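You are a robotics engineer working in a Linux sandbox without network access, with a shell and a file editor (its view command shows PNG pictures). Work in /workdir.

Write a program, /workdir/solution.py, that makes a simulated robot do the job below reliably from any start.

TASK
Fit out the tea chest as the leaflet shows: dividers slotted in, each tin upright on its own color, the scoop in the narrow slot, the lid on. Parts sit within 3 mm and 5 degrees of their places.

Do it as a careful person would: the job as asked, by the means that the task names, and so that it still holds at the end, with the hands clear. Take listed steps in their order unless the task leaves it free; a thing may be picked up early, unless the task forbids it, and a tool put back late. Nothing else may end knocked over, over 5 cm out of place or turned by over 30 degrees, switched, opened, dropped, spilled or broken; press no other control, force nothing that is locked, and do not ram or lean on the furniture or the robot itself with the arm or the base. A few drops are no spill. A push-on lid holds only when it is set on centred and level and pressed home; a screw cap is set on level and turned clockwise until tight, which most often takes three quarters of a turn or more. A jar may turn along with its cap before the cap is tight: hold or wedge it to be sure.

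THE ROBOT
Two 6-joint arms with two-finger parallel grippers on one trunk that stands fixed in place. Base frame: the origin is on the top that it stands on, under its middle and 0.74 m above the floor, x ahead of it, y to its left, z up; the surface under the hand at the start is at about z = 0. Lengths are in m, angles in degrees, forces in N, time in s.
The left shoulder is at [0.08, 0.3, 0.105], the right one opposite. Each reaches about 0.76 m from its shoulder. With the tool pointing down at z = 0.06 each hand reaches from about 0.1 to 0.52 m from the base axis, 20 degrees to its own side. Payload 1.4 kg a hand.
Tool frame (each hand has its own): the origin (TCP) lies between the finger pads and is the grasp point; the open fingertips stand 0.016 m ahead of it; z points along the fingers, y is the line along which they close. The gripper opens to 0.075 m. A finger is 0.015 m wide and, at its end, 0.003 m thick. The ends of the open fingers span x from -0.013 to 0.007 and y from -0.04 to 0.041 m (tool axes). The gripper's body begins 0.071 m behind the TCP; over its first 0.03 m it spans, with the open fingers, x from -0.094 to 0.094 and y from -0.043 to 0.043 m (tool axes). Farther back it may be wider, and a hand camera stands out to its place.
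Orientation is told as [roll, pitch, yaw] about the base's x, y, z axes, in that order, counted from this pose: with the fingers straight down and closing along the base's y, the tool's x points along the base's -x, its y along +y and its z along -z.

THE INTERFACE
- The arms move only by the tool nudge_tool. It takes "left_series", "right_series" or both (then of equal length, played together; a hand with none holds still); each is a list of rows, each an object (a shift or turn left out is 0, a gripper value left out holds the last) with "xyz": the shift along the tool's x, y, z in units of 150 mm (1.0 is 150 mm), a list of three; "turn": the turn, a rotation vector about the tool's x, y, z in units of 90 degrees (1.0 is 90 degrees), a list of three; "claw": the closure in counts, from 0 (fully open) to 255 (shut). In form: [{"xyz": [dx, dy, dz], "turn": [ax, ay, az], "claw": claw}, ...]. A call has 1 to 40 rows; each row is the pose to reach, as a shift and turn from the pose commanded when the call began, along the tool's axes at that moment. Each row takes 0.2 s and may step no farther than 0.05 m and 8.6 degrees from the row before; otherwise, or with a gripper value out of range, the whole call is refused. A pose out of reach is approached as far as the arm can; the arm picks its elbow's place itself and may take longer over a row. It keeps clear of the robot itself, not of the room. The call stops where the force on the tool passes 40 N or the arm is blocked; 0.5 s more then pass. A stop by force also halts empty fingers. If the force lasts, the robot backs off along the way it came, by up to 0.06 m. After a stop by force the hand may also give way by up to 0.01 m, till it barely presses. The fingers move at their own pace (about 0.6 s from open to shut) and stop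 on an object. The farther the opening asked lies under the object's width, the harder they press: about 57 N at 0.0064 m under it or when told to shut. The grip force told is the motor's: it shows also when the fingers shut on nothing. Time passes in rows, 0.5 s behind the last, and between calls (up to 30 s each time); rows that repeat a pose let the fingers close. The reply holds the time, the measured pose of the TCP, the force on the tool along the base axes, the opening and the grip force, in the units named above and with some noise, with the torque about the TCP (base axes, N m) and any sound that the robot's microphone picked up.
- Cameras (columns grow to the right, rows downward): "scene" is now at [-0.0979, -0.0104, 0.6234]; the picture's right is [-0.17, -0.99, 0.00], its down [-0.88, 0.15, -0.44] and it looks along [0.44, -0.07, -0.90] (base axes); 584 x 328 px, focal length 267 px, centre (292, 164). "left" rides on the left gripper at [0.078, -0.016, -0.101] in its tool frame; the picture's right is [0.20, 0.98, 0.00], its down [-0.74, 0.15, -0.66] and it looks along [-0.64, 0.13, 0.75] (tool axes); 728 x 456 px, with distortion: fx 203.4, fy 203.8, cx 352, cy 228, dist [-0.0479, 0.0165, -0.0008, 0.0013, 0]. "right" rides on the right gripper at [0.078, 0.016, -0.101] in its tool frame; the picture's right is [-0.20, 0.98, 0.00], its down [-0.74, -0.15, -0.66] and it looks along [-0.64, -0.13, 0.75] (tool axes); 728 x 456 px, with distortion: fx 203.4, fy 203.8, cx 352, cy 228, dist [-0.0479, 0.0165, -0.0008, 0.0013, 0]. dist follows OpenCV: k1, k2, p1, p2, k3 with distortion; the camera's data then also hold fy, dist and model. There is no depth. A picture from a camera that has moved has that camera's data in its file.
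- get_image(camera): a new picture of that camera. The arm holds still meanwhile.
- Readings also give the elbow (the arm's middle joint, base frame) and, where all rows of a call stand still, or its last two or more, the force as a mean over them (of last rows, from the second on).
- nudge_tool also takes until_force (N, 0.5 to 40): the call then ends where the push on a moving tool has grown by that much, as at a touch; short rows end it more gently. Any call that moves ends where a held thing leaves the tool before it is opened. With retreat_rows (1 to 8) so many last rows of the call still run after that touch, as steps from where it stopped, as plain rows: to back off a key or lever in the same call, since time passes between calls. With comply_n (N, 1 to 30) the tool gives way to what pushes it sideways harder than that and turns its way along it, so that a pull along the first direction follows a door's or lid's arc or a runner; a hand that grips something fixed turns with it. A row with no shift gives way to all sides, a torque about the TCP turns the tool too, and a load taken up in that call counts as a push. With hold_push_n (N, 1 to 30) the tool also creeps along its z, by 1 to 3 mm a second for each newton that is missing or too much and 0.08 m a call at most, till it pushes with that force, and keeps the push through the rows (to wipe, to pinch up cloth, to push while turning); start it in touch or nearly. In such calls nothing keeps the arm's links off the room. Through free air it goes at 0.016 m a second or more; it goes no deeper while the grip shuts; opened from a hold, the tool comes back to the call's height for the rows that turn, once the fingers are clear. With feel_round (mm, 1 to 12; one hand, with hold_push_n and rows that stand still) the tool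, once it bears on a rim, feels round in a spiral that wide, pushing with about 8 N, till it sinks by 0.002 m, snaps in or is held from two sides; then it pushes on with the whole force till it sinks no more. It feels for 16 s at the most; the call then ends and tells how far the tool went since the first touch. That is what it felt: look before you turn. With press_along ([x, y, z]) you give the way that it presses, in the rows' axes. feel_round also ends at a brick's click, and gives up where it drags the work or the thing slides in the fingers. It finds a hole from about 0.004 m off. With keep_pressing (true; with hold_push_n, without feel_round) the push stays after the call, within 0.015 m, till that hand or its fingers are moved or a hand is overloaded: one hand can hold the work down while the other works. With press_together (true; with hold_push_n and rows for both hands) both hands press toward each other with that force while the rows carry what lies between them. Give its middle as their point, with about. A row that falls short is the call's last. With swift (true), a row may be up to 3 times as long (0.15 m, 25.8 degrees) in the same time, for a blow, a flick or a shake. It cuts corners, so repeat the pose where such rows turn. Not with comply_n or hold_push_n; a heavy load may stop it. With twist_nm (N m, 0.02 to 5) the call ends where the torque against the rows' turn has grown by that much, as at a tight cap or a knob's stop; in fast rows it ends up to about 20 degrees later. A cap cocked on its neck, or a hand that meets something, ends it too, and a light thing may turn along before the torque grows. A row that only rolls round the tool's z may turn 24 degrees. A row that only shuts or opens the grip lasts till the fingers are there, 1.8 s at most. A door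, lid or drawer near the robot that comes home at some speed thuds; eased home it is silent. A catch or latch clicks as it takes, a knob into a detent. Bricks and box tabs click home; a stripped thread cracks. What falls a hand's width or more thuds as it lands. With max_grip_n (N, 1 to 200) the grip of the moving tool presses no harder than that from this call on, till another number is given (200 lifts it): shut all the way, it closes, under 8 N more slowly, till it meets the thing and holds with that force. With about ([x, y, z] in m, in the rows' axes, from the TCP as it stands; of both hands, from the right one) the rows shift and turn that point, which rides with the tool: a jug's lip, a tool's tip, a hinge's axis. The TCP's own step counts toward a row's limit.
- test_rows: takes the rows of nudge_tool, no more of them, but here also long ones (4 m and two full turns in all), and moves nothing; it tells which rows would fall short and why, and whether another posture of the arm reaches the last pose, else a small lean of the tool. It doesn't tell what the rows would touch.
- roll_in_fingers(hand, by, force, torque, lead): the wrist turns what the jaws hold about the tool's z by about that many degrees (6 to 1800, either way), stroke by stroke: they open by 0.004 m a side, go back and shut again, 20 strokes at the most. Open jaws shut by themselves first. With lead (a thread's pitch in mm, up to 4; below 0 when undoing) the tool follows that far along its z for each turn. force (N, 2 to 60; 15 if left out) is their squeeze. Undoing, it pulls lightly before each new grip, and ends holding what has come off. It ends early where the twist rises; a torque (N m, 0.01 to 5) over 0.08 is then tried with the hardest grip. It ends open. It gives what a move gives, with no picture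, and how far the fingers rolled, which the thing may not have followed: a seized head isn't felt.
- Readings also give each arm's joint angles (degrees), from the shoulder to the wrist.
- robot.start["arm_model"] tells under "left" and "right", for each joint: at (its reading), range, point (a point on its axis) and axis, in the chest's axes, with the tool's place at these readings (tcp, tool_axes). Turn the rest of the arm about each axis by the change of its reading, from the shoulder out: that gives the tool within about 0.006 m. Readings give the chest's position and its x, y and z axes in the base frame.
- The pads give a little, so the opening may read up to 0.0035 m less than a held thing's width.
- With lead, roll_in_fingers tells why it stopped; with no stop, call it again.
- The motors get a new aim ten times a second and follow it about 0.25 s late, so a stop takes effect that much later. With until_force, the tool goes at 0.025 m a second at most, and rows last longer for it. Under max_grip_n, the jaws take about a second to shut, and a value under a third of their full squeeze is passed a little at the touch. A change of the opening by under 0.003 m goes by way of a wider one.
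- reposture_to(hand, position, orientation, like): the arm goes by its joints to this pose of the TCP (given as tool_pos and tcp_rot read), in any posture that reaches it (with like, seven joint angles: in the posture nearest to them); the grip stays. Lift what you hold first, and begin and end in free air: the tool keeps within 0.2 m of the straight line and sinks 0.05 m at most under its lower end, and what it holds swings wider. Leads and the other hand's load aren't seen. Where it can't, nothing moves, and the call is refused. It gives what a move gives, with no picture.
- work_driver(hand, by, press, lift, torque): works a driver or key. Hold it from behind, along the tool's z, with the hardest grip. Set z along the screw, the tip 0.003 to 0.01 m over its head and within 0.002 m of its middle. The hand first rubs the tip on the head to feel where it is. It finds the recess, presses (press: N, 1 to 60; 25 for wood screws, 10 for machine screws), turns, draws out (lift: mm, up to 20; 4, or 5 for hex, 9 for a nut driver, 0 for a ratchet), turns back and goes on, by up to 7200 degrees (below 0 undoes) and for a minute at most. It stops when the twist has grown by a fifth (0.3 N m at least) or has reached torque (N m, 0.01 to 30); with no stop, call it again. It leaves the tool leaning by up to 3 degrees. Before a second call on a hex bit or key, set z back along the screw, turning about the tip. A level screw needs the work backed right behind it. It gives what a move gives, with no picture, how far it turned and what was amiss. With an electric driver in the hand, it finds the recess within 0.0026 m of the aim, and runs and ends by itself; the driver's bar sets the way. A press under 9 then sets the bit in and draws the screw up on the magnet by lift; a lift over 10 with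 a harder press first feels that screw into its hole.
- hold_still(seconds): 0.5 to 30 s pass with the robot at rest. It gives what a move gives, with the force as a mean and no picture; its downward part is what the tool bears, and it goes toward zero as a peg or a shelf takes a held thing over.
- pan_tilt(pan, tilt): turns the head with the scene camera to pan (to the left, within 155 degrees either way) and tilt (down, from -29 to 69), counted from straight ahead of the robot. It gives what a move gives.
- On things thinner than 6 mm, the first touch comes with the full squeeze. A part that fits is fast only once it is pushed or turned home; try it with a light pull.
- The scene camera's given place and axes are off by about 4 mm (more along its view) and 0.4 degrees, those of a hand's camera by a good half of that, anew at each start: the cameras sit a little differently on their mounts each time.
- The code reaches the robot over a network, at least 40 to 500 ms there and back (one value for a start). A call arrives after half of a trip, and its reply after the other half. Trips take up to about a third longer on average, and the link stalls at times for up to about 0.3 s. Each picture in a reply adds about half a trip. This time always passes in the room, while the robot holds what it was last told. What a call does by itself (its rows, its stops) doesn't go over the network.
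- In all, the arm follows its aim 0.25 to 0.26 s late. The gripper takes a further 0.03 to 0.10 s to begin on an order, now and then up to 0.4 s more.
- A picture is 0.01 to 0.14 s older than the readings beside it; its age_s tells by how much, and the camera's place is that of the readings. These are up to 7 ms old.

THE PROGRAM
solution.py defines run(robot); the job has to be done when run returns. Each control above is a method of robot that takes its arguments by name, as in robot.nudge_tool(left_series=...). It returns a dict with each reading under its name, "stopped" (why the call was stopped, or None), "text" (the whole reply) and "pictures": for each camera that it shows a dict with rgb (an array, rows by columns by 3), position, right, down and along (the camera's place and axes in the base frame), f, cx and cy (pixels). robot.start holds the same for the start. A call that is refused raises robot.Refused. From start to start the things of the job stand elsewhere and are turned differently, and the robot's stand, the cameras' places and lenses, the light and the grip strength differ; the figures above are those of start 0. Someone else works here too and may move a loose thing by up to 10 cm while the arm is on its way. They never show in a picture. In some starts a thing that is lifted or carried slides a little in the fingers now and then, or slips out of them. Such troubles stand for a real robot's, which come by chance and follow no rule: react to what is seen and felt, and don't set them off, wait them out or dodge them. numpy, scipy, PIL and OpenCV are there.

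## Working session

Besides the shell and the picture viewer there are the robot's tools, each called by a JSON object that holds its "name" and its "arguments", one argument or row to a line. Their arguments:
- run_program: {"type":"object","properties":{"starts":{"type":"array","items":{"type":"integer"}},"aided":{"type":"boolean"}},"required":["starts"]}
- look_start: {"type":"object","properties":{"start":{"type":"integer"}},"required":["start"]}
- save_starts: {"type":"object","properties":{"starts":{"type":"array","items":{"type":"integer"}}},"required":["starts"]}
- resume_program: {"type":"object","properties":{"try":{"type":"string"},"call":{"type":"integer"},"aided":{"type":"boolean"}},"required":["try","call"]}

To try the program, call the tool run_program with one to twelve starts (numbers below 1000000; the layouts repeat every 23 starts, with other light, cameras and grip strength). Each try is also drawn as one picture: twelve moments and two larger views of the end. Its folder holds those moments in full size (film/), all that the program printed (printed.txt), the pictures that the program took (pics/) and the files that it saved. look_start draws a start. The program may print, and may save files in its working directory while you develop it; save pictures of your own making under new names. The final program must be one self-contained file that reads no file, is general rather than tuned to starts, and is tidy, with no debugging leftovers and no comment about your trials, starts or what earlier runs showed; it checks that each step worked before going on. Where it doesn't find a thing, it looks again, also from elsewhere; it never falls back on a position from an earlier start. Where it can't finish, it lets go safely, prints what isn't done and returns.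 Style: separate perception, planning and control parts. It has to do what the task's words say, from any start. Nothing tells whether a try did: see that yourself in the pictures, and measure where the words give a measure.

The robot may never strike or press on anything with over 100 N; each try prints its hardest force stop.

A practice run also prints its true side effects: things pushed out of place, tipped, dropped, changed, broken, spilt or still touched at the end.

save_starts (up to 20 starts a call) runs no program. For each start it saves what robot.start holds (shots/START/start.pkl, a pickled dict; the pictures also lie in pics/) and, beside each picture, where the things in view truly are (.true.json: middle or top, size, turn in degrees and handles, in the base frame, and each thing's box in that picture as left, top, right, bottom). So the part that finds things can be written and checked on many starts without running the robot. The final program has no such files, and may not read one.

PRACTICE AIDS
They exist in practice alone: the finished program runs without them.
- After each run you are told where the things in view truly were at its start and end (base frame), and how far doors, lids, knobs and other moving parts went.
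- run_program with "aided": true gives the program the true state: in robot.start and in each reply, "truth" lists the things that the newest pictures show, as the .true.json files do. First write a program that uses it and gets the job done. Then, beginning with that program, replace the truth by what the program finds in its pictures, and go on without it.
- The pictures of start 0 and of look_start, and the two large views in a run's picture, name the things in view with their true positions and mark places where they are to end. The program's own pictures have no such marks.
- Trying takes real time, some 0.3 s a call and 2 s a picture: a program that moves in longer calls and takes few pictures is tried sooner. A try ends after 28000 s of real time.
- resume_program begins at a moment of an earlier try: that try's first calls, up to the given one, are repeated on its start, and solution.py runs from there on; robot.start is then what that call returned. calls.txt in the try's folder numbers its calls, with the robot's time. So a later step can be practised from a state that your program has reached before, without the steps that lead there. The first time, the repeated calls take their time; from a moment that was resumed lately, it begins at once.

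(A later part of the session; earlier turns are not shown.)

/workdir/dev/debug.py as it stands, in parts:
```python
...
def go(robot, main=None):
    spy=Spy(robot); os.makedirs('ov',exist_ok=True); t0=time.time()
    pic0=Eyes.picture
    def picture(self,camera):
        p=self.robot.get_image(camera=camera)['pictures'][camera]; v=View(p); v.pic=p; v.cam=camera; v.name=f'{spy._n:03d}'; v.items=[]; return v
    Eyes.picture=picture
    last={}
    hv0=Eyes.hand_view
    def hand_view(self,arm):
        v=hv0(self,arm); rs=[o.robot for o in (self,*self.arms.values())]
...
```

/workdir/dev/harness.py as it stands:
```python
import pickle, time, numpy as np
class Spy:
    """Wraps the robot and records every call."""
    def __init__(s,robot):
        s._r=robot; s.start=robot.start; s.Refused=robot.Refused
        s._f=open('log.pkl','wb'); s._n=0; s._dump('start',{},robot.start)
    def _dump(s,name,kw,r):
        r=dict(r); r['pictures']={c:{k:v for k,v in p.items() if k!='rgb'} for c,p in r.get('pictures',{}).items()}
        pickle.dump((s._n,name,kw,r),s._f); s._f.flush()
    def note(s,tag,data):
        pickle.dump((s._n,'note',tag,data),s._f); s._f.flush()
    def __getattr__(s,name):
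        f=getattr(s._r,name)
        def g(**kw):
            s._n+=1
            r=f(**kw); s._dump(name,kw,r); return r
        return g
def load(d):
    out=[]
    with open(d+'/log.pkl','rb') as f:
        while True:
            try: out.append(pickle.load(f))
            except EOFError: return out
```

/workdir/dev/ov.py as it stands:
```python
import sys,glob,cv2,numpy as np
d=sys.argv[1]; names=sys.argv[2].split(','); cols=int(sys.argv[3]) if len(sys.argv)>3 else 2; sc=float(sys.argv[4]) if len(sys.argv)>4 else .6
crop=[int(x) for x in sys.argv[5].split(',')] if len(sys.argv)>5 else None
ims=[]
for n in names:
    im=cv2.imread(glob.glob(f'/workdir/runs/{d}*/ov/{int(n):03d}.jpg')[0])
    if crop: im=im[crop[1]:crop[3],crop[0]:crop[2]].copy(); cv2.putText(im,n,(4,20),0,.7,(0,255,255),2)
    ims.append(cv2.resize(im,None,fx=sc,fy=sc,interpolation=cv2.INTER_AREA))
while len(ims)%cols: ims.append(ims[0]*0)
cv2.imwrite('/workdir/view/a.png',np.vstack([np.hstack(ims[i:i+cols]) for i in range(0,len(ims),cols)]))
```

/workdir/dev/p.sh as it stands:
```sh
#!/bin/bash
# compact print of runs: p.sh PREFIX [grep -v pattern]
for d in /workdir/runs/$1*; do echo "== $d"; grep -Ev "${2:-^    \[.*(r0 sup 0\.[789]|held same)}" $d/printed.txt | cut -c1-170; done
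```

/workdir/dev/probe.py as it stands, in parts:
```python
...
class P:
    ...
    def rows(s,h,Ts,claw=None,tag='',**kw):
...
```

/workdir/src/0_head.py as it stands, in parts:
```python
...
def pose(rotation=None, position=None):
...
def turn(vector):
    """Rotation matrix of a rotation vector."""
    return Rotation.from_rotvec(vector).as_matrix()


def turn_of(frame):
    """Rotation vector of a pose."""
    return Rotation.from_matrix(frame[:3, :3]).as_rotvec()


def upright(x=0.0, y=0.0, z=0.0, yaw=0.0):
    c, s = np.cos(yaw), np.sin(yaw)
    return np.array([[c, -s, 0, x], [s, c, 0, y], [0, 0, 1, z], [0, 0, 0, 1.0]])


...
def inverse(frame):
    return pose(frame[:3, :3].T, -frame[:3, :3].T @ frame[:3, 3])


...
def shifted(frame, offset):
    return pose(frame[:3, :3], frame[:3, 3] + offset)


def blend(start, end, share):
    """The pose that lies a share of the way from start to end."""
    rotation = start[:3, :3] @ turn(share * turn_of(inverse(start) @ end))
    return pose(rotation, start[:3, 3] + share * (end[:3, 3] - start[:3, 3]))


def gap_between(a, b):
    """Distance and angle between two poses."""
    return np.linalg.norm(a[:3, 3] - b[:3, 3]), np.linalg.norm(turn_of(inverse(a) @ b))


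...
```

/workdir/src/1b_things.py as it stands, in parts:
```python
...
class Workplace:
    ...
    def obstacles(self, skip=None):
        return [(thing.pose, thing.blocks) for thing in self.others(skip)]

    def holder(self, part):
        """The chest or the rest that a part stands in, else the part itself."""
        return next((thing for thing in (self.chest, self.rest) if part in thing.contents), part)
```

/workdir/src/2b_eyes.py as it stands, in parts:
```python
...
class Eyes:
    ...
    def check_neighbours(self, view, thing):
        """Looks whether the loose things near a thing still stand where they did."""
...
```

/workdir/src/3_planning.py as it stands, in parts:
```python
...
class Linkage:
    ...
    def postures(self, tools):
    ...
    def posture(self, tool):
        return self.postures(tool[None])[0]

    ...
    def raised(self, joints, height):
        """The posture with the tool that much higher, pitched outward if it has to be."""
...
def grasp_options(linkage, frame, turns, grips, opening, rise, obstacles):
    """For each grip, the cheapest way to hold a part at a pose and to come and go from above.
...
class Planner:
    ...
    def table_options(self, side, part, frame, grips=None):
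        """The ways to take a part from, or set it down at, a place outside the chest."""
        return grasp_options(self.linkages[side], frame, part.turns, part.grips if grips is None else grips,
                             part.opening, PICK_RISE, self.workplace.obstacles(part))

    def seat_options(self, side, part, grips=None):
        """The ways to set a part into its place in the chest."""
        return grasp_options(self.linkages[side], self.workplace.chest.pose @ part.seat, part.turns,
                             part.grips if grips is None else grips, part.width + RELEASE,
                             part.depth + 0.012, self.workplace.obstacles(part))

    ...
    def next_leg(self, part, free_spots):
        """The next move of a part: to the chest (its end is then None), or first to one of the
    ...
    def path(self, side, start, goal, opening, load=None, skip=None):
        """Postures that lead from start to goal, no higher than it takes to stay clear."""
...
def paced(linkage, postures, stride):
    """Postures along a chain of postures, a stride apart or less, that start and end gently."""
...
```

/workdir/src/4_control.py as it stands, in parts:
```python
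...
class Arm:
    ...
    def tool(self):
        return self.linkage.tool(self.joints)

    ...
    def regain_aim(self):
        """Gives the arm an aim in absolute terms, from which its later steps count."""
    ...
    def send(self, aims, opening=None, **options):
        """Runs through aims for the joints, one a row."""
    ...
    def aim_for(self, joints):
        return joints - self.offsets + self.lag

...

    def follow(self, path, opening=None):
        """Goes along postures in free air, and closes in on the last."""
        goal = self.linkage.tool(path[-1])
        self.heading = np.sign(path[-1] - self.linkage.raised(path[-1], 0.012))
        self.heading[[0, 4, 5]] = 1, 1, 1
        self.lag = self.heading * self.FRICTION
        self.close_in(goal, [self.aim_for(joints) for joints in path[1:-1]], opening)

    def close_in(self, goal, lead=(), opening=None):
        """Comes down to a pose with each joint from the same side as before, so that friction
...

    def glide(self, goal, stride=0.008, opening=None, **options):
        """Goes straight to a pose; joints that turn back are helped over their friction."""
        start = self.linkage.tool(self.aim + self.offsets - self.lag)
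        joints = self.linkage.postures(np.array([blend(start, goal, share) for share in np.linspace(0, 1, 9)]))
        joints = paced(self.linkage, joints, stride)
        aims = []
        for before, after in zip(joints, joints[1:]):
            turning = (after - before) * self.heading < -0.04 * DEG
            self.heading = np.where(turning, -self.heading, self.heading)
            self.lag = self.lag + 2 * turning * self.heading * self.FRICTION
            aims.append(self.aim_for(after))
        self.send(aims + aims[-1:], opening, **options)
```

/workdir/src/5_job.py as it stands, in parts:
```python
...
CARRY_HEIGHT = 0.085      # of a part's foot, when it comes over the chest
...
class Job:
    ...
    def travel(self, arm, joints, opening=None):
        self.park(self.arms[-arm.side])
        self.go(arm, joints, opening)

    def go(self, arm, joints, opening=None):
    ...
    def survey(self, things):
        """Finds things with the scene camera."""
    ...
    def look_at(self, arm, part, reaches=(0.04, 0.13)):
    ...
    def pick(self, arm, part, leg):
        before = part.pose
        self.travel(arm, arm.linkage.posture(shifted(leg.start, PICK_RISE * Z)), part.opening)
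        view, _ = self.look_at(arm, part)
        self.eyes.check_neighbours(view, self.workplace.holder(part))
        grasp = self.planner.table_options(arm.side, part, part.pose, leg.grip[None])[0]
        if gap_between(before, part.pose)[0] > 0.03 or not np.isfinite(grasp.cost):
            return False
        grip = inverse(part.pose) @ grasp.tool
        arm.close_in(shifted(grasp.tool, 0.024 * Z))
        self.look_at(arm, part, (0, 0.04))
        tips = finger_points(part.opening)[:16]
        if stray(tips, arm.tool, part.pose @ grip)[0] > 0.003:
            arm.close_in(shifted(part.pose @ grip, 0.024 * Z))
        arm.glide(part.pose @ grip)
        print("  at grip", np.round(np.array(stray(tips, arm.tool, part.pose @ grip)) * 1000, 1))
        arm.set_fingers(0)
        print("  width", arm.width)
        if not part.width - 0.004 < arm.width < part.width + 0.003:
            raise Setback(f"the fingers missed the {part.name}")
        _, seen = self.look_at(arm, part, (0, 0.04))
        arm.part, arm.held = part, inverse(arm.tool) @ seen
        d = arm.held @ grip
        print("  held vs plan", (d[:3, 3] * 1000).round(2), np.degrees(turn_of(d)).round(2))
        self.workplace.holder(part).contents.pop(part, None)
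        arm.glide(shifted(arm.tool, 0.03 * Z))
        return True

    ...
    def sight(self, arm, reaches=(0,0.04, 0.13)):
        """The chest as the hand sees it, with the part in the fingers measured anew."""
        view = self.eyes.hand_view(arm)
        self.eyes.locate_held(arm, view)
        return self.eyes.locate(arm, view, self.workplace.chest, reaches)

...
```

```bash
cd /workdir && python - <<'E'
import re
p='src/5_job.py'; s=open(p).read()
s=s.replace('''        before = part.pose
        self.travel(arm, arm.linkage.posture(shifted(leg.start, PICK_RISE * Z)), part.opening)
        view, _ = self.look_at(arm, part)
        self.eyes.check_neighbours(view, self.workplace.holder(part))
        grasp = self.planner.table_options(arm.side, part, part.pose, leg.grip[None])[0]
        if gap_between(before, part.pose)[0] > 0.03 or not np.isfinite(grasp.cost):
            return False
        grip = inverse(part.pose) @ grasp.tool
''','''        before, grip = part.pose, inverse(part.pose) @ leg.start
        self.travel(arm, arm.linkage.posture(shifted(leg.start, PICK_RISE * Z)), part.opening)
        view, _ = self.look_at(arm, part)
        self.eyes.check_neighbours(view, self.workplace.holder(part))
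        grasp = grasp_options(arm.linkage, part.pose, [0], grip[None], part.opening, PICK_RISE,
                              self.workplace.obstacles(part))[0]
        distance, angle = gap_between(before, part.pose)
        if distance > 0.03 or angle > 15 * DEG or not np.isfinite(grasp.cost):
            return False
''')
open(p,'w').write(s)
p='src/4_control.py'; s=open(p).read()
s+='''
    def wriggle(self, goal, stride, sways, **options):
        """Goes straight to a pose in short steps, and sways meanwhile, so that what it holds finds
        its way in.  A sway is a vector with its period in rows."""
        start = self.linkage.tool(self.aim + self.offsets - self.lag)
        count = int(gap_between(start, goal)[0] / stride) + 1
        tools = [shifted(blend(start, goal, row / count),
                         sum(vector * np.sin(2 * np.pi * row / period) for vector, period in sways))
                 for row in range(1, count + 1)]
        self.send(self.aim_for(self.linkage.postures(np.array([*tools, goal, goal]))), **options)
'''
open(p,'w').write(s)
E
cat > dev/x1.py <<'E'
from lib import *
def main(robot):
    J=Job(robot); w=J.workplace
    J.survey([w.chest,w.lid,w.rest,*w.tins,w.scoop])
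    part=w.dividers[0]
    for _ in range(3):
        leg=J.planner.next_leg(part,lambda:[]); arm=J.arms[leg.side]
        if J.pick(arm,part,leg): break
    chest=w.chest
    grasp=J.planner.seat_options(arm.side,part,inverse(arm.held)[None])[0]
    seat=inverse(chest.pose)@grasp.tool@arm.held
    J.travel(arm,arm.linkage.raised(arm.linkage.posture(grasp.tool),CARRY_HEIGHT-FLOOR))
    seen=J.sight(arm,(0.04,0.13))
    def err(T):
        e=inverse(T)@inverse(seen)@part.pose
        return np.r_[e[:3,3]*1000,np.degrees(turn_of(e))]
    for dy,yaw in ((0,0),(0.9,0),(-0.9,0),(0,0.5),(0.6,-0.5),(1.5,0)):
        off=seat@upright(0,dy/1000,0,yaw*DEG)
        def goal(h): return seen@shifted(off,h*Z)@inverse(arm.held)
        for k in range(5):
            arm.close_in(goal(part.depth+0.004)); seen=J.sight(arm)
            e=err(shifted(off,(part.depth+0.004)*Z))
            if abs(e[1])+1.5*abs(e[5])<0.6 and abs(e[0])<0.7: break
        print('TRIAL',dy,yaw,'n',k+1,'entry',err(shifted(seat,(part.depth+0.004)*Z)).round(2),'joints',np.degrees(arm.joints).round())
        ax=(seen@seat)[:3,:3].T
        arm.wriggle(goal(part.depth-0.005),0.00025,[(0.003*ax[1],6)])
        seen=J.sight(arm)
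        print('   after',err(shifted(seat,(part.depth-0.005)*Z)).round(2))
        arm.glide(goal(part.depth+0.02)); seen=J.sight(arm)
E
cat > solution.py <<'E'
import sys; sys.path.insert(0,'/workdir/dev')
import debug, x1
def run(robot): debug.go(robot, x1.main)
E
```

```text
(no output)
```

{"name": "run_program", "arguments": {
  "starts": [3,5]
}}

```text
start 3: the program ran to its end; ended at 184 s after 95 calls; force stops 0; side effects: tc long is still touched; picture: runs/015_start3/film.png
truly, at the start (base frame, m): tea chest middle [0.232, -0.177, 0.023], turned 107.0 degrees; long divider middle [0.225, -0.432, 0.027], turned -124.0 degrees; short divider middle [0.195, -0.412, 0.027], turned -124.0 degrees; short divider middle [0.165, -0.391, 0.027], turned -124.0 degrees; red tea tin middle [0.424, -0.193, 0.03], turned 46.0 degrees; green tea tin middle [0.439, -0.111, 0.03], turned -178.0 degrees; blue tea tin middle [0.267, 0.0, 0.03], turned 43.0 degrees; yellow tea tin middle [0.418, 0.175, 0.03], turned 69.0 degrees; purple tea tin middle [0.372, 0.091, 0.03], turned 124.0 degrees; black tea tin middle [0.189, -0.019, 0.03], turned 175.0 degrees; tea scoop middle [0.092, 0.088, 0.009], turned 2.0 degrees; tea chest lid middle [0.439, -0.53, 0.032], turned -151.0 degrees; large tier middle [0.42, 0.32, 0.017], turned -90.0 degrees; small tier middle [0.255, 0.31, 0.017], turned -90.0 degrees; divider rest middle [0.195, -0.412, 0.01], turned -124.0 degrees; crown middle [0.275, 0.415, 0.011], turned -90.0 degrees
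truly, at the end (base frame, m): tea chest middle [0.232, -0.177, 0.023], turned 107.0 degrees; long divider middle [0.21, -0.183, 0.084], turned 107.0 degrees; short divider middle [0.198, -0.414, 0.027], turned -124.0 degrees; short divider middle [0.168, -0.393, 0.027], turned -124.0 degrees; red tea tin middle [0.424, -0.193, 0.03], turned 46.0 degrees; green tea tin middle [0.439, -0.111, 0.03], turned -178.0 degrees; blue tea tin middle [0.267, 0.0, 0.03], turned 43.0 degrees; yellow tea tin middle [0.418, 0.175, 0.03], turned 69.0 degrees; purple tea tin middle [0.372, 0.091, 0.03], turned 124.0 degrees; black tea tin middle [0.189, -0.019, 0.03], turned 175.0 degrees; tea scoop middle [0.092, 0.088, 0.009], turned 2.0 degrees; tea chest lid middle [0.439, -0.53, 0.032], turned -151.0 degrees; divider rest middle [0.198, -0.414, 0.01], turned -124.0 degrees; leaflet middle [0.619, -0.18, 0.133], turned -90.0 degrees
 d [-0.2 -0.   0.1] [ 0.   0.4 -0. ]
    [066] chest r0 sup 0.87 n 787 d [-0.2  0.3  0.1] [-0.1 -0.   0.1]
    [068] held same 0.95 / 0.95 n 84 tries 2 d [-0.2 -0.   0. ] [ 0.   0.5 -0. ]
    [068] chest r0 sup 0.90 n 797 d [-0.3 -0.4  0.1] [-0.2  0.  -0.2]
    [070] held same 0.94 / 0.92 n 81 tries 2 d [-0.3 -0.  -0. ] [0.  0.6 0. ]
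    [070] chest r0 sup 0.90 n 793 d [ 0.2  0.  -0.1] [-0. -0.  0.]
    [072] held same 0.93 / 0.93 n 82 tries 2 d [-0.3 -0.   0. ] [ 0.   0.6 -0. ]
    [072] chest r0 sup 0.90 n 794 d [ 0.1  0.2 -0. ] [ 0. -0. -0.]
    [074] held same 0.95 / 0.95 n 84 tries 2 d [-0.1 -0.   0.2] [ 0.   0.2 -0. ]
    [074] chest r0 sup 0.89 n 798 d [0.1 0.  0.1] [-0. -0.  0.]
    [076] held same 0.94 / 0.94 n 83 tries 2 d [-0. -0.  0.] [ 0.  -0.1  0. ]
    [076] chest r0 sup 0.89 n 804 d [-0.4  0.2  0.1] [ 0.   0.1 -0. ]
TRIAL 0.6 -0.5 n 5 entry [ 1.33 -0.43  0.66  0.01 -0.07 -0.79] joints [ 53.  -3. 120.  72.  11. -49.]
    [079] held same 0.93 / 0.93 n 81 tries 2 d [-0.2 -0.   0.1] [ 0.   0.3 -0. ]
    [079] chest r0 sup 0.90 n 769 d [ 1.3  0.2 -0.4] [-0.  -0.   0.4]
   after [-3.72  3.06  2.92  0.26  0.59 -1.14]
    [081] held same 0.97 / 0.94 n 83 tries 2 d [-0.2 -0.   0. ] [ 0.   0.6 -0. ]
    [081] chest r0 sup 0.88 n 803 d [-0.1  0.2  0.2] [ 0. -0. -0.]
    [083] held same 0.93 / 0.92 n 81 tries 2 d [-0.1 -0.  -0. ] [ 0.   0.3 -0. ]
    [083] chest r0 sup 0.89 n 780 d [-0.4 -0.1  0. ] [-0.   0.  -0.1]
    [085] held same 0.93 / 0.94 n 83 tries 2 d [-0.2 -0.   0. ] [ 0.  -0.2 -0. ]
    [085] chest r0 sup 0.90 n 809 d [ 0.2 -0.3 -0. ] [ 0.  0. -0.]
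    [087] held same 0.95 / 0.97 n 85 tries 2 d [-0. -0.  0.] [ 0.  -0.5 -0. ]
    [087] chest r0 sup 0.89 n 792 d [ 0.   0.  -0.2] [0.  0.  0.1]
    [089] held same 0.95 / 0.98 n 87 tries 2 d [-0.1 -0.   0.1] [ 0.  -0.4 -0. ]
    [089] chest r0 sup 0.89 n 794 d [-0.1  0.   0. ] [-0.   0.1 -0.1]
    [091] held same 0.94 / 0.97 n 85 tries 2 d [-0.1 -0.   0.1] [ 0.  -0.4 -0. ]
    [091] chest r0 sup 0.89 n 799 d [-0.6 -0.2  0.2] [-0.  -0.  -0.2]
TRIAL 1.5 0 n 5 entry [-0.19  2.01 -0.31  0.02 -0.02  0.21] joints [ 54.  -4. 121.  72.  11. -49.]
    [093] held same 0.93 / 0.95 n 83 tries 2 d [-0.  -0.   0.1] [ 0.  -1.4 -0. ]
    [093] chest r0 sup 0.90 n 774 d [ 0.1 -0.3 -0.8] [-0.  -0.1 -0. ]
   after [-2.16  3.66  5.32  0.16  0.6  -0.01]
    [095] held same 0.94 / 0.94 n 84 tries 2 d [-0.  -0.   0.1] [-0.  -1.3 -0. ]
    [095] chest r0 sup 0.88 n 800 d [-0.6 -0.1  0.7] [-0.   0.  -0.1]
real time 154

start 5: the program ran to its end; ended at 186 s after 101 calls; force stops 0; side effects: tc long is still touched; picture: runs/015_start5/film.png
truly, at the start (base frame, m): tea chest middle [0.275, 0.008, 0.023], turned 172.0 degrees; long divider middle [0.246, -0.233, 0.027], turned -98.0 degrees; short divider middle [0.21, -0.228, 0.027], turned -98.0 degrees; short divider middle [0.175, -0.223, 0.027], turned -98.0 degrees; red tea tin middle [0.404, 0.284, 0.03], turned 77.0 degrees; green tea tin middle [0.496, 0.354, 0.03], turned 1.0 degrees; blue tea tin middle [0.437, -0.026, 0.03], turned 153.0 degrees; yellow tea tin middle [0.527, 0.282, 0.03], turned -6.0 degrees; purple tea tin middle [0.356, 0.181, 0.03], turned -25.0 degrees; black tea tin middle [0.158, 0.183, 0.03], turned 100.0 degrees; tea scoop middle [0.25, 0.207, 0.009], turned -71.0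 degrees; tea chest lid middle [0.406, -0.251, 0.032], turned -89.0 degrees; divider rest middle [0.21, -0.228, 0.01], turned -98.0 degrees; large tier middle [0.42, 0.52, 0.017], turned -90.0 degrees; small tier middle [0.255, 0.51, 0.017], turned -90.0 degrees; candelabra arm middle [0.349, -0.616, 0.051], turned 0.0 degrees
truly, at the end (base frame, m): tea chest middle [0.275, 0.008, 0.023], turned 172.0 degrees; long divider middle [0.28, -0.015, 0.08], turned 172.0 degrees; short divider middle [0.214, -0.228, 0.027], turned -98.0 degrees; short divider middle [0.178, -0.223, 0.027], turned -98.0 degrees; red tea tin middle [0.404, 0.284, 0.03], turned 77.0 degrees; green tea tin middle [0.496, 0.354, 0.03], turned 1.0 degrees; blue tea tin middle [0.437, -0.026, 0.03], turned 153.0 degrees; yellow tea tin middle [0.527, 0.282, 0.03], turned -6.0 degrees; purple tea tin middle [0.356, 0.181, 0.03], turned -25.0 degrees; black tea tin middle [0.158, 0.183, 0.03], turned 100.0 degrees; tea scoop middle [0.25, 0.207, 0.009], turned -71.0 degrees; tea chest lid middle [0.406, -0.251, 0.032], turned -89.0 degrees; divider rest middle [0.214, -0.228, 0.01], turned -98.0 degrees; leaflet middle [0.619, 0.02, 0.133], turned -90.0 degrees
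90 / 0.92 n 81 tries 2 d [-0.2  0.  -0.2] [-0.   0.1  0. ]
    [072] chest r0 sup 0.94 n 875 d [-0.7  0.4 -0. ] [-0.2 -0.1 -0.2]
    [074] held same 0.92 / 0.98 n 88 tries 2 d [ 1.   0.  -0.3] [0.  1.4 0. ]
    [074] chest r0 sup 0.90 n 811 d [-0.1 -0.6  0.6] [-0.2  0.1 -0. ]
    [076] held SLID 0.83 / 0.97 n 86 tries 2 d [ 1.   0.  -0.3] [0.  2.2 0. ]
    [076] chest r0 sup 0.91 n 810 d [-0.5 -0.3  0.3] [-0.1  0.1  0.1]
    [078] held same 0.92 / 0.97 n 86 tries 2 d [-0.1  0.  -0.2] [0.  1.9 0. ]
    [078] chest r0 sup 0.90 n 793 d [-0.7  0.1 -0.5] [ 0.1  0.2 -0. ]
    [080] held SLID 0.40 / 0.93 n 81 tries 13 d [-1.4  0.  -0.9] [0.  3.5 0. ]
    [080] chest r0 sup 0.89 n 780 d [ 0.5  0.3 -0.2] [ 0.1 -0.  -0.1]
    [082] held same 0.94 / 0.94 n 82 tries 2 d [-0.1  0.   0. ] [0.  0.2 0. ]
    [082] chest r0 sup 0.88 n 782 d [0.1 0.4 0.4] [ 0.3 -0.   0.1]
TRIAL 0.6 -0.5 n 5 entry [-1.95 -0.16 -0.65 -0.25  0.69 -0.39] joints [47. 25. 84. 73. -2. 51.]
    [084] held same 0.92 / 0.94 n 84 tries 2 d [ 1.  -0.   0.8] [ 0.  -1.1 -0. ]
    [084] chest r0 sup 0.88 n 777 d [ 0.7 -0.4 -0.8] [ 0.2 -0.1  0. ]
   after [-2.65 -0.34  4.42 -0.51  0.35 -0.45]
    [086] held same 0.92 / 0.92 n 80 tries 2 d [ 0.1  0.  -0.1] [ 0.  -1.3  0. ]
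    [086] chest r0 sup 0.92 n 835 d [0.3 0.1 0.5] [ 0.1 -0.   0.1]
    [088] held same 0.92 / 0.94 n 81 tries 2 d [-0.1  0.  -0.3] [0.  1.8 0. ]
    [088] chest r0 sup 0.87 n 777 d [-1.3  0.2  0.4] [-0.1 -0.1 -0.2]
    [090] held SLID 0.78 / 0.94 n 81 tries 2 d [-0.1  0.  -0.4] [0.  2.3 0. ]
    [090] chest r0 sup 0.88 n 778 d [-0.4 -0.2  0.1] [-0.1  0.1  0. ]
    [092] held SLID 0.22 / 0.98 n 85 tries 13 d [ 1.3  0.  -0.3] [0.  4.6 0. ]
    [092] chest r0 sup 0.86 n 762 d [-0.2  0.1 -0.2] [ 0.2  0.1 -0. ]
    [094] held SLID 0.16 / 0.95 n 82 tries 13 d [-0.2 -0.  -0.5] [0. 4. 0.]
    [094] chest r0 sup 0.85 n 759 d [-1.2  0.4  0.3] [ 0.3  0.2 -0. ]
    [096] held SLID 0.16 / 0.98 n 81 tries 13 d [-1.4  0.  -0.7] [0.  3.9 0. ]
    [096] chest r0 sup 0.84 n 740 d [-0.5  0.6  0.2] [ 0.5  0.2 -0.1]
TRIAL 1.5 0 n 5 entry [ 3.5   1.94  0.63  0.12 -4.24  0.25] joints [51. 19. 90. 66.  7. 56.]
    [099] held SLID 0.07 / 0.92 n 83 tries 13 d [2.7 0.  3.9] [ 0. -2.  0.]
    [099] chest r0 sup 0.81 n 702 d [ 1.2  0.4 -1. ] [ 0.6 -0.   0.1]
   after [-5.31 -2.38  1.45 -1.84  3.07  0.39]
    [101] held same 0.94 / 0.96 n 86 tries 2 d [-0.1  0.  -0.1] [ 0.  -0.1  0. ]
    [101] chest r0 sup 0.86 n 735 d [-0.4  0.  -0.1] [-0.  -0.2 -0.1]
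real time 158
```

```bash
cd /workdir && grep -E "TRIAL|after|width|at grip|held vs" runs/015*/printed.txt | cut -d: -f2- ; sed -i 's#^    spy=Spy(robot);#    out0=sys.stdout; sys.stdout=open("trace.txt","w",buffering=1)\n    spy=Spy(robot);#; s#^    flush(); print(.real time.*#    flush(); print("real time",round(time.time()-t0)); sys.stdout=out0#' dev/debug.py; sed -i 's/printed.txt/trace.txt/' dev/p.sh; python dev/ov.py 015_start5 74,92,96,99 2 0.55
```

```text
  at grip [0.5 0.4]
  width 0.0041
  held vs plan [-0.19 -0.21 -1.1 ] [-0.4  -0.05 -0.03]
TRIAL 0 0 n 5 entry [-0.39  0.1  -0.91 -0.18  0.26 -0.09] joints [ 46. -12. 124.  67.   1. -57.]
   after [-0.53  0.6   0.37 -0.35  0.42 -0.03]
TRIAL 0.9 0 n 3 entry [-0.09  0.71  0.38 -0.07 -0.07  0.03] joints [ 46. -11. 124.  68.   1. -56.]
   after [-5.37  3.54  2.47  0.01  1.34 -0.3 ]
TRIAL -0.9 0 n 2 entry [-0.23 -1.04 -1.06  0.07  0.   -0.28] joints [ 46. -11. 123.  68.   1. -56.]
   after [-0.65 -0.73  3.24 -0.5  -0.14 -0.35]
TRIAL 0 0.5 n 5 entry [ 1.57  0.31  0.42  0.25 -2.85  0.48] joints [ 52.  -5. 121.  71.   9. -51.]
   after [-4.9   2.13  2.36  0.1   1.02  0.18]
TRIAL 0.6 -0.5 n 5 entry [ 1.33 -0.43  0.66  0.01 -0.07 -0.79] joints [ 53.  -3. 120.  72.  11. -49.]
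   after [-3.72  3.06  2.92  0.26  0.59 -1.14]
TRIAL 1.5 0 n 5 entry [-0.19  2.01 -0.31  0.02 -0.02  0.21] joints [ 54.  -4. 121.  72.  11. -49.]
   after [-2.16  3.66  5.32  0.16  0.6  -0.01]
  at grip [1.1 0.8]
  width 0.0042
  held vs plan [ 1.42 -0.09 -1.6 ] [-0.35  0.11 -0.03]
TRIAL 0 0 n 3 entry [ 0.63  0.04  1.29 -0.21  0.2   0.12] joints [48. 24. 85. 72.  0. 51.]
   after [ 1.5   0.27 -3.22  0.98 -0.14  0.09]
TRIAL 0.9 0 n 5 entry [ 1.51 -0.47 -3.37 -0.01 -0.73 -0.35] joints [47. 26. 83. 74. -3. 50.]
   after [-0.67 -0.22  1.23 -0.65  0.03 -0.38]
TRIAL -0.9 0 n 4 entry [-0.55 -0.53 -0.29 -0.06  0.28 -0.14] joints [47. 26. 82. 74. -2. 50.]
   after [ 1.97 -0.83  2.94  0.19 -0.28 -0.42]
TRIAL 0 0.5 n 5 entry [-0.56  2.06 -0.8   0.13  2.37  0.21] joints [46. 27. 82. 76. -4. 49.]
   after [-1.45 -1.18  5.04  0.09  1.09  0.37]
TRIAL 0.6 -0.5 n 5 entry [-1.95 -0.16 -0.65 -0.25  0.69 -0.39] joints [47. 25. 84. 73. -2. 51.]
   after [-2.65 -0.34  4.42 -0.51  0.35 -0.45]
TRIAL 1.5 0 n 5 entry [ 3.5   1.94  0.63  0.12 -4.24  0.25] joints [51. 19. 90. 66.  7. 56.]
   after [-5.31 -2.38  1.45 -1.84  3.07  0.39]
```

View /workdir/view/a.png

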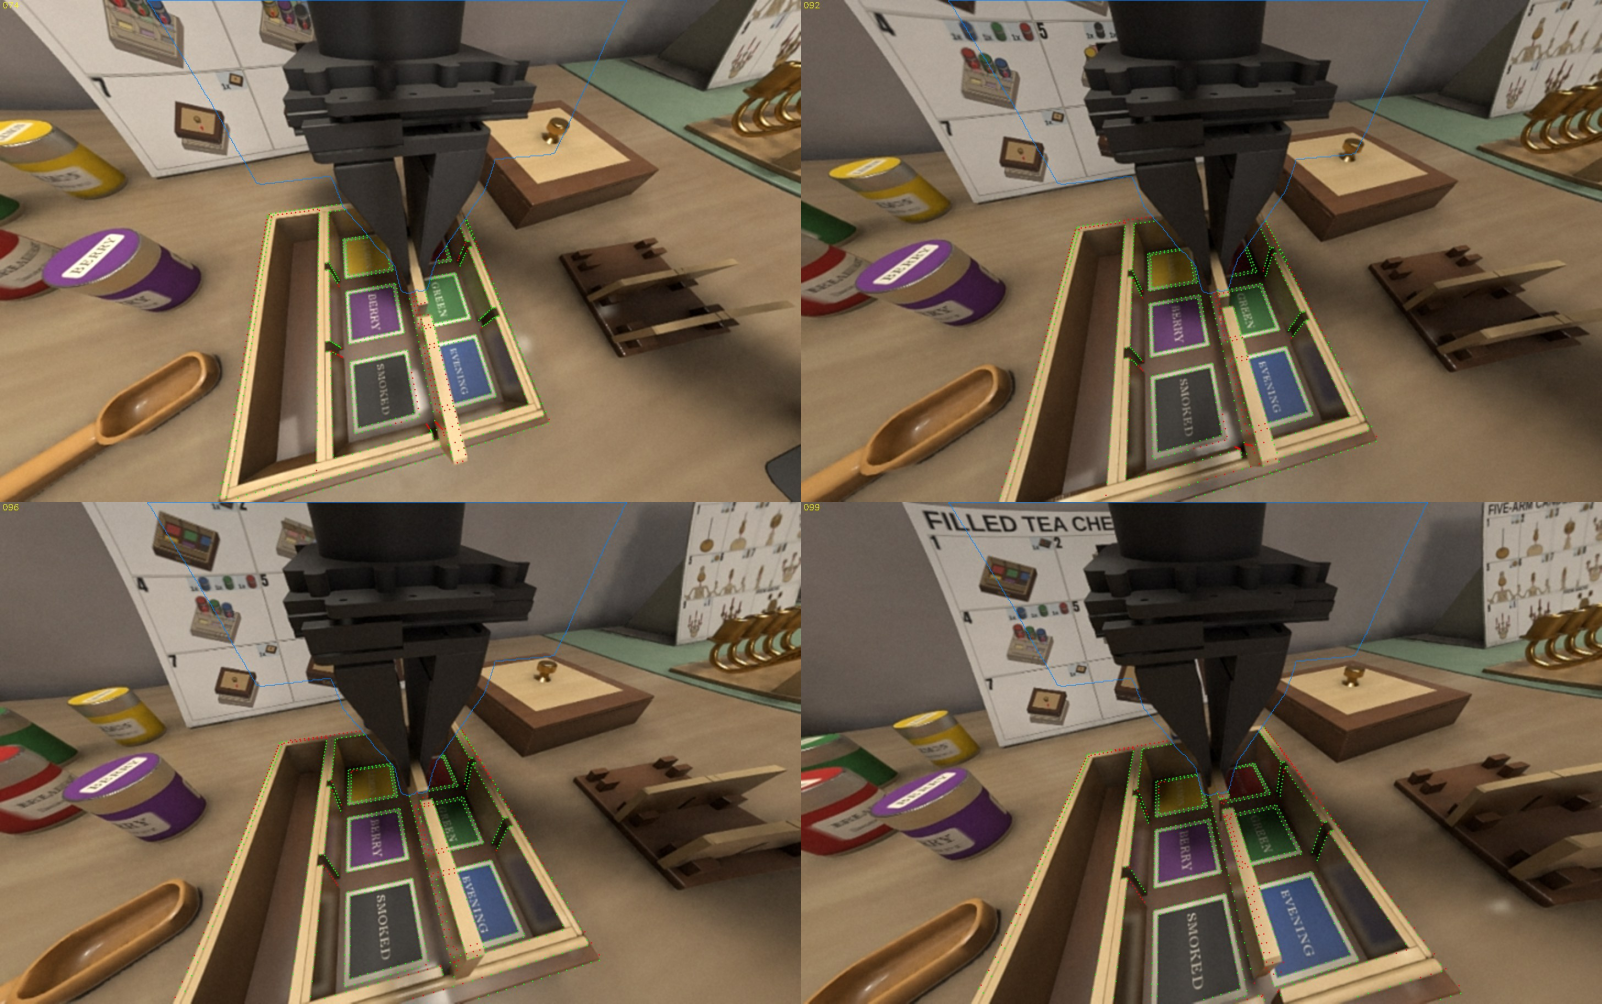

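```bash
cd /workdir && python - <<'E'
p='src/4_control.py'; s=open(p).read()
old=s[s.index('    def follow(self'):s.index('    def glide(self')]
new='''    def head(self, heading):
        """Shifts the lag of the joints that turn back, to help them over their friction."""
        self.lag = self.lag + (heading - self.heading) * self.FRICTION
        self.heading = heading

    def follow(self, path, opening=None):
        """Goes along postures in free air, and closes in on the last."""
        self.lag = self.heading * self.FRICTION
        self.close_in(self.linkage.tool(path[-1]), path[1:-1], opening)

    def close_in(self, goal, lead=(), opening=None):
        """Comes down to a pose with each joint from the same side as before, so that friction
        and play leave the same error each time, and that error is allowed for."""
        joints = self.linkage.posture(goal)
        rise = self.linkage.raised(joints, 0.008) - joints
        self.head(np.where([0, 1, 1, 1, 0, 0] * rise > 0, -1, 1))
        aim, back = self.aim_for(joints), -self.heading * np.maximum(np.abs(rise), self.SLACK)
        rows = paced(self.linkage, [self.aim, *[self.aim_for(row) + back for row in lead], aim + back],
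                     0.03 if self.part else 0.042)[1:]
        self.send([*rows, *[aim + share * back for share in (1, 0.5, 0.2, 0, 0, 0)]], opening)
        self.lag = self.aim - self.reading

'''
s=s.replace(old,new)
s=s.replace('''            turning = (after - before) * self.heading < -0.04 * DEG
            self.heading = np.where(turning, -self.heading, self.heading)
            self.lag = self.lag + 2 * turning * self.heading * self.FRICTION
''','''            self.head(np.where((after - before) * self.heading < -0.04 * DEG, -self.heading, self.heading))
''').replace('"""Goes straight to a pose; joints that turn back are helped over their friction."""','"""Goes straight to a pose."""')
open(p,'w').write(s)
p='dev/x1.py'; s=open(p).read()
s=s[:s.index('    for dy,yaw in')]+'''    H=part.depth+0.006
    def goal(h): return seen@shifted(seat,h*Z)@inverse(arm.held)
    arm.close_in(goal(H+0.005)); seen=J.sight(arm)
    for k in range(12):
        mode=k%3
        for _ in range(2):
            arm.close_in(goal(H)); seen=J.sight(arm)
            e=err(shifted(seat,H*Z))
            print('  LINE',e.round(2),'lag',np.degrees(arm.lag).round(2))
            if abs(e[1])+1.5*abs(e[5])<1.0 and abs(e[0])<1.0: break
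        ax=(seen@seat)[:3,:3].T
        low=shifted(arm.tool,-(0.010+e[2]/1000)*Z); lag=arm.lag.copy()
        if mode==0: arm.glide(low,0.002)
        else: arm.wriggle(low,0.0004,[((0.003,0.006)[mode-1]*ax[1],6)])
        seen=J.sight(arm)
        print('TRIAL',mode,e.round(2),'after',err(shifted(seat,(part.depth-0.004)*Z)).round(2))
        arm.glide(shifted(arm.tool,0.014*Z))
'''
open(p,'w').write(s)
E
```

```text
(no output)
```

{"name": "run_program", "arguments": {
  "starts": [3,5]
}}

```text
start 3: the program ran to its end; ended at 175 s after 90 calls; force stops 0; side effects: tc long is still touched; picture: runs/016_start3/film.png
truly, at the start (base frame, m): tea chest middle [0.232, -0.177, 0.023], turned 107.0 degrees; long divider middle [0.225, -0.432, 0.027], turned -124.0 degrees; short divider middle [0.195, -0.412, 0.027], turned -124.0 degrees; short divider middle [0.165, -0.391, 0.027], turned -124.0 degrees; red tea tin middle [0.424, -0.193, 0.03], turned 46.0 degrees; green tea tin middle [0.439, -0.111, 0.03], turned -178.0 degrees; blue tea tin middle [0.267, 0.0, 0.03], turned 43.0 degrees; yellow tea tin middle [0.418, 0.175, 0.03], turned 69.0 degrees; purple tea tin middle [0.372, 0.091, 0.03], turned 124.0 degrees; black tea tin middle [0.189, -0.019, 0.03], turned 175.0 degrees; tea scoop middle [0.092, 0.088, 0.009], turned 2.0 degrees; tea chest lid middle [0.439, -0.53, 0.032], turned -151.0 degrees; large tier middle [0.42, 0.32, 0.017], turned -90.0 degrees; small tier middle [0.255, 0.31, 0.017], turned -90.0 degrees; divider rest middle [0.195, -0.412, 0.01], turned -124.0 degrees; crown middle [0.275, 0.415, 0.011], turned -90.0 degrees
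truly, at the end (base frame, m): tea chest middle [0.232, -0.177, 0.023], turned 107.0 degrees; long divider middle [0.214, -0.181, 0.078], turned 106.0 degrees; short divider middle [0.198, -0.414, 0.027], turned -125.0 degrees; short divider middle [0.168, -0.393, 0.027], turned -125.0 degrees; red tea tin middle [0.424, -0.193, 0.03], turned 46.0 degrees; green tea tin middle [0.439, -0.111, 0.03], turned -178.0 degrees; blue tea tin middle [0.267, 0.0, 0.03], turned 43.0 degrees; yellow tea tin middle [0.418, 0.175, 0.03], turned 69.0 degrees; purple tea tin middle [0.372, 0.091, 0.03], turned 124.0 degrees; black tea tin middle [0.189, -0.019, 0.03], turned 175.0 degrees; tea scoop middle [0.092, 0.088, 0.009], turned 2.0 degrees; tea chest lid middle [0.439, -0.53, 0.032], turned -151.0 degrees; divider rest middle [0.198, -0.414, 0.01], turned -125.0 degrees; leaflet middle [0.619, -0.18, 0.133], turned -90.0 degrees

start 5: the program ran to its end; ended at 191 s after 104 calls; force stops 0; side effects: tc long is still touched; picture: runs/016_start5/film.png
truly, at the start (base frame, m): tea chest middle [0.275, 0.008, 0.023], turned 172.0 degrees; long divider middle [0.246, -0.233, 0.027], turned -98.0 degrees; short divider middle [0.21, -0.228, 0.027], turned -98.0 degrees; short divider middle [0.175, -0.223, 0.027], turned -98.0 degrees; red tea tin middle [0.404, 0.284, 0.03], turned 77.0 degrees; green tea tin middle [0.496, 0.354, 0.03], turned 1.0 degrees; blue tea tin middle [0.437, -0.026, 0.03], turned 153.0 degrees; yellow tea tin middle [0.527, 0.282, 0.03], turned -6.0 degrees; purple tea tin middle [0.356, 0.181, 0.03], turned -25.0 degrees; black tea tin middle [0.158, 0.183, 0.03], turned 100.0 degrees; tea scoop middle [0.25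, 0.207, 0.009], turned -71.0 degrees; tea chest lid middle [0.406, -0.251, 0.032], turned -89.0 degrees; divider rest middle [0.21, -0.228, 0.01], turned -98.0 degrees; large tier middle [0.42, 0.52, 0.017], turned -90.0 degrees; small tier middle [0.255, 0.51, 0.017], turned -90.0 degrees; candelabra arm middle [0.349, -0.616, 0.051], turned 0.0 degrees
truly, at the end (base frame, m): tea chest middle [0.275, 0.009, 0.023], turned 172.0 degrees; long divider middle [0.274, -0.01, 0.079], turned 172.0 degrees; short divider middle [0.213, -0.228, 0.027], turned -98.0 degrees; short divider middle [0.178, -0.224, 0.027], turned -98.0 degrees; red tea tin middle [0.404, 0.284, 0.03], turned 77.0 degrees; green tea tin middle [0.496, 0.354, 0.03], turned 1.0 degrees; blue tea tin middle [0.437, -0.026, 0.03], turned 153.0 degrees; yellow tea tin middle [0.527, 0.282, 0.03], turned -6.0 degrees; purple tea tin middle [0.356, 0.181, 0.03], turned -25.0 degrees; black tea tin middle [0.158, 0.183, 0.03], turned 100.0 degrees; tea scoop middle [0.25, 0.207, 0.009], turned -71.0 degrees; tea chest lid middle [0.406, -0.251, 0.032], turned -89.0 degrees; divider rest middle [0.213, -0.228, 0.01], turned -98.0 degrees; leaflet middle [0.619, 0.02, 0.133], turned -90.0 degrees
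```

```bash
cd /workdir && grep -hE "TRIAL|LINE|SLID|Error|Setback|real" runs/016*/trace.txt | cut -c1-130
```

```text
  LINE [-0.7  -0.46  0.39  0.03  0.25 -0.3 ] lag [ 0.1   0.1   0.14 -0.4   0.46  0.37]
TRIAL 0 [-0.7  -0.46  0.39  0.03  0.25 -0.3 ] after [-0.82  0.16 -0.04  0.05  0.4  -0.3 ]
  LINE [ 0.56  0.06  0.44 -0.02 -0.25  0.31] lag [ 0.11  0.32  0.14 -0.44  0.64  0.71]
TRIAL 1 [ 0.56  0.06  0.44 -0.02 -0.25  0.31] after [-1.13  0.66 -1.11  0.03  0.47 -0.05]
  LINE [ 0.21  0.1  -1.    0.33  0.02 -0.06] lag [ 0.24 -0.02  0.21 -0.4   0.69  0.72]
TRIAL 2 [ 0.21  0.1  -1.    0.33  0.02 -0.06] after [-1.29 -0.08 -0.09  0.3   0.4  -0.23]
  LINE [-0.01 -0.26  0.62 -0.3   0.15  0.04] lag [ 0.08  0.17  0.2  -0.39  0.45  0.53]
TRIAL 0 [-0.01 -0.26  0.62 -0.3   0.15  0.04] after [-1.13  0.65 -0.24 -0.35  0.47 -0.  ]
  LINE [ 0.59  0.14 -1.6   0.15  0.08 -0.11] lag [-0.07 -0.13  0.07 -0.19  0.37  0.3 ]
TRIAL 1 [ 0.59  0.14 -1.6   0.15  0.08 -0.11] after [ 1.39  1.93  3.52 -0.1   0.14 -0.64]
  LINE [-1.04  0.25  0.17  0.08 -0.14 -0.03] lag [-0.07  0.31  0.01 -0.26  0.47  0.58]
  LINE [-0.16  0.1   0.97 -0.08  0.1  -0.22] lag [-0.16  0.11  0.18 -0.49  0.39  0.25]
TRIAL 2 [-0.16  0.1   0.97 -0.08  0.1  -0.22] after [-1.39  0.3  -0.25 -0.1   0.64 -0.5 ]
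  LINE [ 0.06 -0.57 -0.16 -0.04 -0.15 -0.09] lag [-0.08  0.11  0.17 -0.43  0.47  0.37]
TRIAL 0 [ 0.06 -0.57 -0.16 -0.04 -0.15 -0.09] after [-0.05 -0.01 -0.06  0.   -0.12 -0.13]
  LINE [-0.29 -0.24 -0.24 -0.01  0.17 -0.18] lag [-0.12 -0.02  0.19 -0.35  0.41  0.19]
TRIAL 1 [-0.29 -0.24 -0.24 -0.01  0.17 -0.18] after [-1.54  0.75  0.09 -0.12  0.56 -0.27]
  LINE [-1.15 -0.11 -0.24 -0.03  0.04 -0.07] lag [ 0.02  0.07  0.08 -0.37  0.31  0.38]
  LINE [ 0.05 -0.33 -0.    0.01 -0.13 -0.13] lag [ 0.16  0.1   0.06 -0.26  0.44  0.46]
TRIAL 2 [ 0.05 -0.33 -0.    0.01 -0.13 -0.13] after [-0.34  0.33 -1.02 -0.23  0.2  -0.17]
  LINE [0.17 0.87 0.43 0.21 0.04 0.12] lag [-0.21  0.13  0.13 -0.5   0.37  0.44]
  LINE [-0.44 -0.51 -0.5  -0.13 -0.06 -0.31] lag [-0.06  0.09  0.04 -0.25  0.37  0.3 ]
TRIAL 0 [-0.44 -0.51 -0.5  -0.13 -0.06 -0.31] after [-0.59  0.14  0.01 -0.1   0.01 -0.3 ]
  LINE [ 0.24  0.82 -0.5   0.12  0.09 -0.  ] lag [-0.27  0.22 -0.21 -0.22  0.41  0.21]
TRIAL 1 [ 0.24  0.82 -0.5   0.12  0.09 -0.  ] after [-1.21  0.16 -0.01  0.09  0.47 -0.29]
    [085] held SLID 0.89 / 0.97 n 85 tries 2 d [ 0.1  0.  -1.1] [0.  1.2 0. ]
  LINE [-1.33 -1.44  1.98 -0.02  1.07 -0.17] lag [ 0.07  0.11  0.1  -0.36  0.48  0.38]
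  LINE [-0.36  0.57  0.01 -0.06 -0.06  0.15] lag [ 0.21  0.29  0.02 -0.5   0.59  0.71]
TRIAL 2 [-0.36  0.57  0.01 -0.06 -0.06  0.15] after [-0.84  0.02 -1.14 -0.51  0.44 -0.28]
real time 145
  LINE [ 0.48  1.6   0.45  0.26 -0.38  0.01] lag [ 0.23  0.25 -0.03 -0.48  0.38  0.5 ]
  LINE [ 1.38 -1.91  1.21 -0.31  0.01  0.04] lag [-0.09  0.31  0.19 -0.49  0.43  0.3 ]
TRIAL 0 [ 1.38 -1.91  1.21 -0.31  0.01  0.04] after [ 1.7  -1.71  4.09 -0.46 -0.08 -0.02]
  LINE [-0.9   0.17 -2.77  0.12  0.11 -0.01] lag [-0.07  0.26 -0.16 -0.05  0.32  0.31]
TRIAL 1 [-0.9   0.17 -2.77  0.12  0.11 -0.01] after [-0.9  -0.47  1.18 -0.03  0.68  0.01]
  LINE [-2.05  1.48 -0.91  0.26 -0.06 -0.25] lag [-0.02  0.11 -0.14 -0.08  0.23  0.36]
  LINE [ 0.07  1.02  0.68 -0.07 -0.11  0.07] lag [ 0.11  0.16 -0.04 -0.23  0.31  0.53]
TRIAL 2 [ 0.07  1.02  0.68 -0.07 -0.11  0.07] after [ 2.9  -2.91  4.13 -1.31 -0.69 -0.44]
  LINE [-1.3   0.08 -0.16 -0.04  0.12  0.06] lag [ 0.28  0.07  0.13 -0.29  0.45  0.72]
  LINE [ 0.94  0.32 -0.01  0.13  0.33 -0.  ] lag [ 0.01  0.39 -0.3  -0.01  0.15  0.41]
TRIAL 0 [ 0.94  0.32 -0.01  0.13  0.33 -0.  ] after [ 1.48  0.22  0.2   0.23  0.34 -0.  ]
  LINE [-0.32 -1.38  0.91 -0.12 -0.23 -0.16] lag [-0.03  0.16  0.15 -0.21  0.4   0.35]
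  LINE [-1.21  0.02  0.66 -0.17 -0.1  -0.06] lag [ 0.22  0.08  0.39 -0.37  0.58  0.54]
TRIAL 1 [-1.21  0.02  0.66 -0.17 -0.1  -0.06] after [ 1.16  0.62 -3.25  0.53 -0.02 -0.15]
  LINE [-0.77  1.34 -0.13 -0.11  0.08 -0.12] lag [ 0.08  0.32 -0.11 -0.04  0.44  0.54]
  LINE [ 0.18  0.13  1.24  0.24 -0.14 -0.08] lag [ 0.08  0.04  0.53 -0.67  0.48  0.42]
    [063] held SLID 0.77 / 0.86 n 76 tries 2 d [0.6 0.  0.1] [-0.  -1.9  0. ]
TRIAL 2 [ 0.18  0.13  1.24  0.24 -0.14 -0.08] after [-2.28 -3.6  -1.86 -0.03  2.71 -0.22]
  LINE [-1.41  1.52 -0.67  0.28  0.   -0.28] lag [ 0.08  0.08  0.28 -0.5   0.38  0.35]
  LINE [ 0.12 -0.64 -0.1  -0.03  0.24  0.1 ] lag [-0.11  0.15  0.21 -0.29  0.17  0.26]
TRIAL 0 [ 0.12 -0.64 -0.1  -0.03  0.24  0.1 ] after [ 0.64 -0.03  1.47  0.15  0.16  0.1 ]
  LINE [-0.32  1.7   0.11 -0.31 -0.3  -0.15] lag [ 0.14  0.47 -0.34 -0.04  0.52  0.48]
  LINE [-0.84 -1.1   0.26  0.05  0.02 -0.01] lag [ 0.18  0.2   0.14 -0.24  0.52  0.5 ]
TRIAL 1 [-0.84 -1.1   0.26  0.05  0.02 -0.01] after [ 1.71  0.38 -2.9   0.6  -0.24 -0.18]
  LINE [-0.41  1.08  0.06 -0.01 -0.06 -0.11] lag [ 0.25  0.22  0.   -0.23  0.51  0.56]
  LINE [-0.04  0.69  0.04  0.24 -0.04 -0.02] lag [ 0.23  0.16  0.11 -0.46  0.43  0.54]
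TRIAL 2 [-0.04  0.69  0.04  0.24 -0.04 -0.02] after [ 3.37 -3.14  4.15 -0.78 -0.61 -0.48]
  LINE [ 0.66 -0.14 -1.07  0.03  0.4   0.07] lag [-0.02  0.47 -0.25 -0.23  0.21  0.28]
TRIAL 0 [ 0.66 -0.14 -1.07  0.03  0.4   0.07] after [ 1.17 -0.12 -0.09  0.38  0.25  0.06]
  LINE [-1.04 -0.17  0.07 -0.27 -0.19 -0.08] lag [ 0.16  0.43 -0.2  -0.18  0.49  0.48]
  LINE [-0.25  0.12  0.19 -0.06  0.32  0.02] lag [ 0.03  0.68 -0.41 -0.03  0.22  0.3 ]
TRIAL 1 [-0.25  0.12  0.19 -0.06  0.32  0.02] after [ 1.17  0.43 -3.25  0.77 -0.05 -0.2 ]
  LINE [-1.   -0.19  0.04 -0.16 -0.4   0.03] lag [ 0.13  0.36 -0.15 -0.14  0.46  0.55]
  LINE [-0.61  1.15  0.5   0.14 -0.13 -0.14] lag [ 0.34  0.27  0.04 -0.47  0.52  0.63]
TRIAL 2 [-0.61  1.15  0.5   0.14 -0.13 -0.14] after [-0.55 -1.02 -0.38  0.09  0.38 -0.15]
real time 165
```

```bash
cd /workdir && cat > dev/x2.py <<'E'
from lib import *
def main(robot):
    arm=Arm(robot,-1); arm.regain_aim(); L=arm.linkage; rng=np.random.default_rng(0)
    for x,y,yaw in ((0.33,-0.05,30),(0.25,-0.2,20)):
        T=pose(turn(yaw*DEG*Z)@TOOL_DOWN,[x,y,0.11]); 
        arm.follow(paced(L,[arm.joints,L.posture(shifted(T,0.03*Z)),L.posture(T)],0.012))
        head=arm.heading
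        def prof(mode,back):
            if mode=='A': return [s*back for s in (1,1,.5,.2,0,0,0)]
            if mode=='B': return [s*back for s in (1,1,*np.linspace(1,0,12),0)]
            if mode=='C': return [s*back for s in (1,1,.7,.5,.35,.25,.17,.11,.07,.04,.02,0,0,0)]
            if mode=='D': return [s*np.radians([.4,.6,-.6,1.2,1.2,1.5]) for s in (1,1,-.85,-.85,.7,.7,-.55,-.55,.42,.42,-.3,-.3,.2,.2,-.1,-.1,0,0)]
            if mode=='E': return [s*back for s in (1,1,1,0,0,0)]
        res={m:[] for m in 'ABCDE'}
        for k in range(10):
            for m in 'ABCDE':
                q=L.posture(shifted(T,rng.normal(size=3)*0.001)); rise=L.raised(q,0.008)-q
                back=-head*np.maximum(np.abs(rise),arm.SLACK)
                arm.send([q+d for d in prof(m,back)])
                a,r=L.tool(q),L.tool(arm.reading)
                out=np.cos(q[0])*X+np.sin(q[0])*Y; d=(r[:3,3]-a[:3,3])*1000
                res[m].append(np.r_[d@out,d@np.cross(Z,out),d[2],np.degrees(q-arm.reading)])
        for m in res:
            a=np.array(res[m]); print(m,'mean',a.mean(0).round(2),'sd',a.std(0,ddof=1).round(2),'dsd',(np.diff(a,axis=0).std(0)/1.414).round(2)[:3])
        print(np.array(res['B']).round(2))
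E
sed -i 's/x1/x2/g' solution.py
```

```text
(no output)
```

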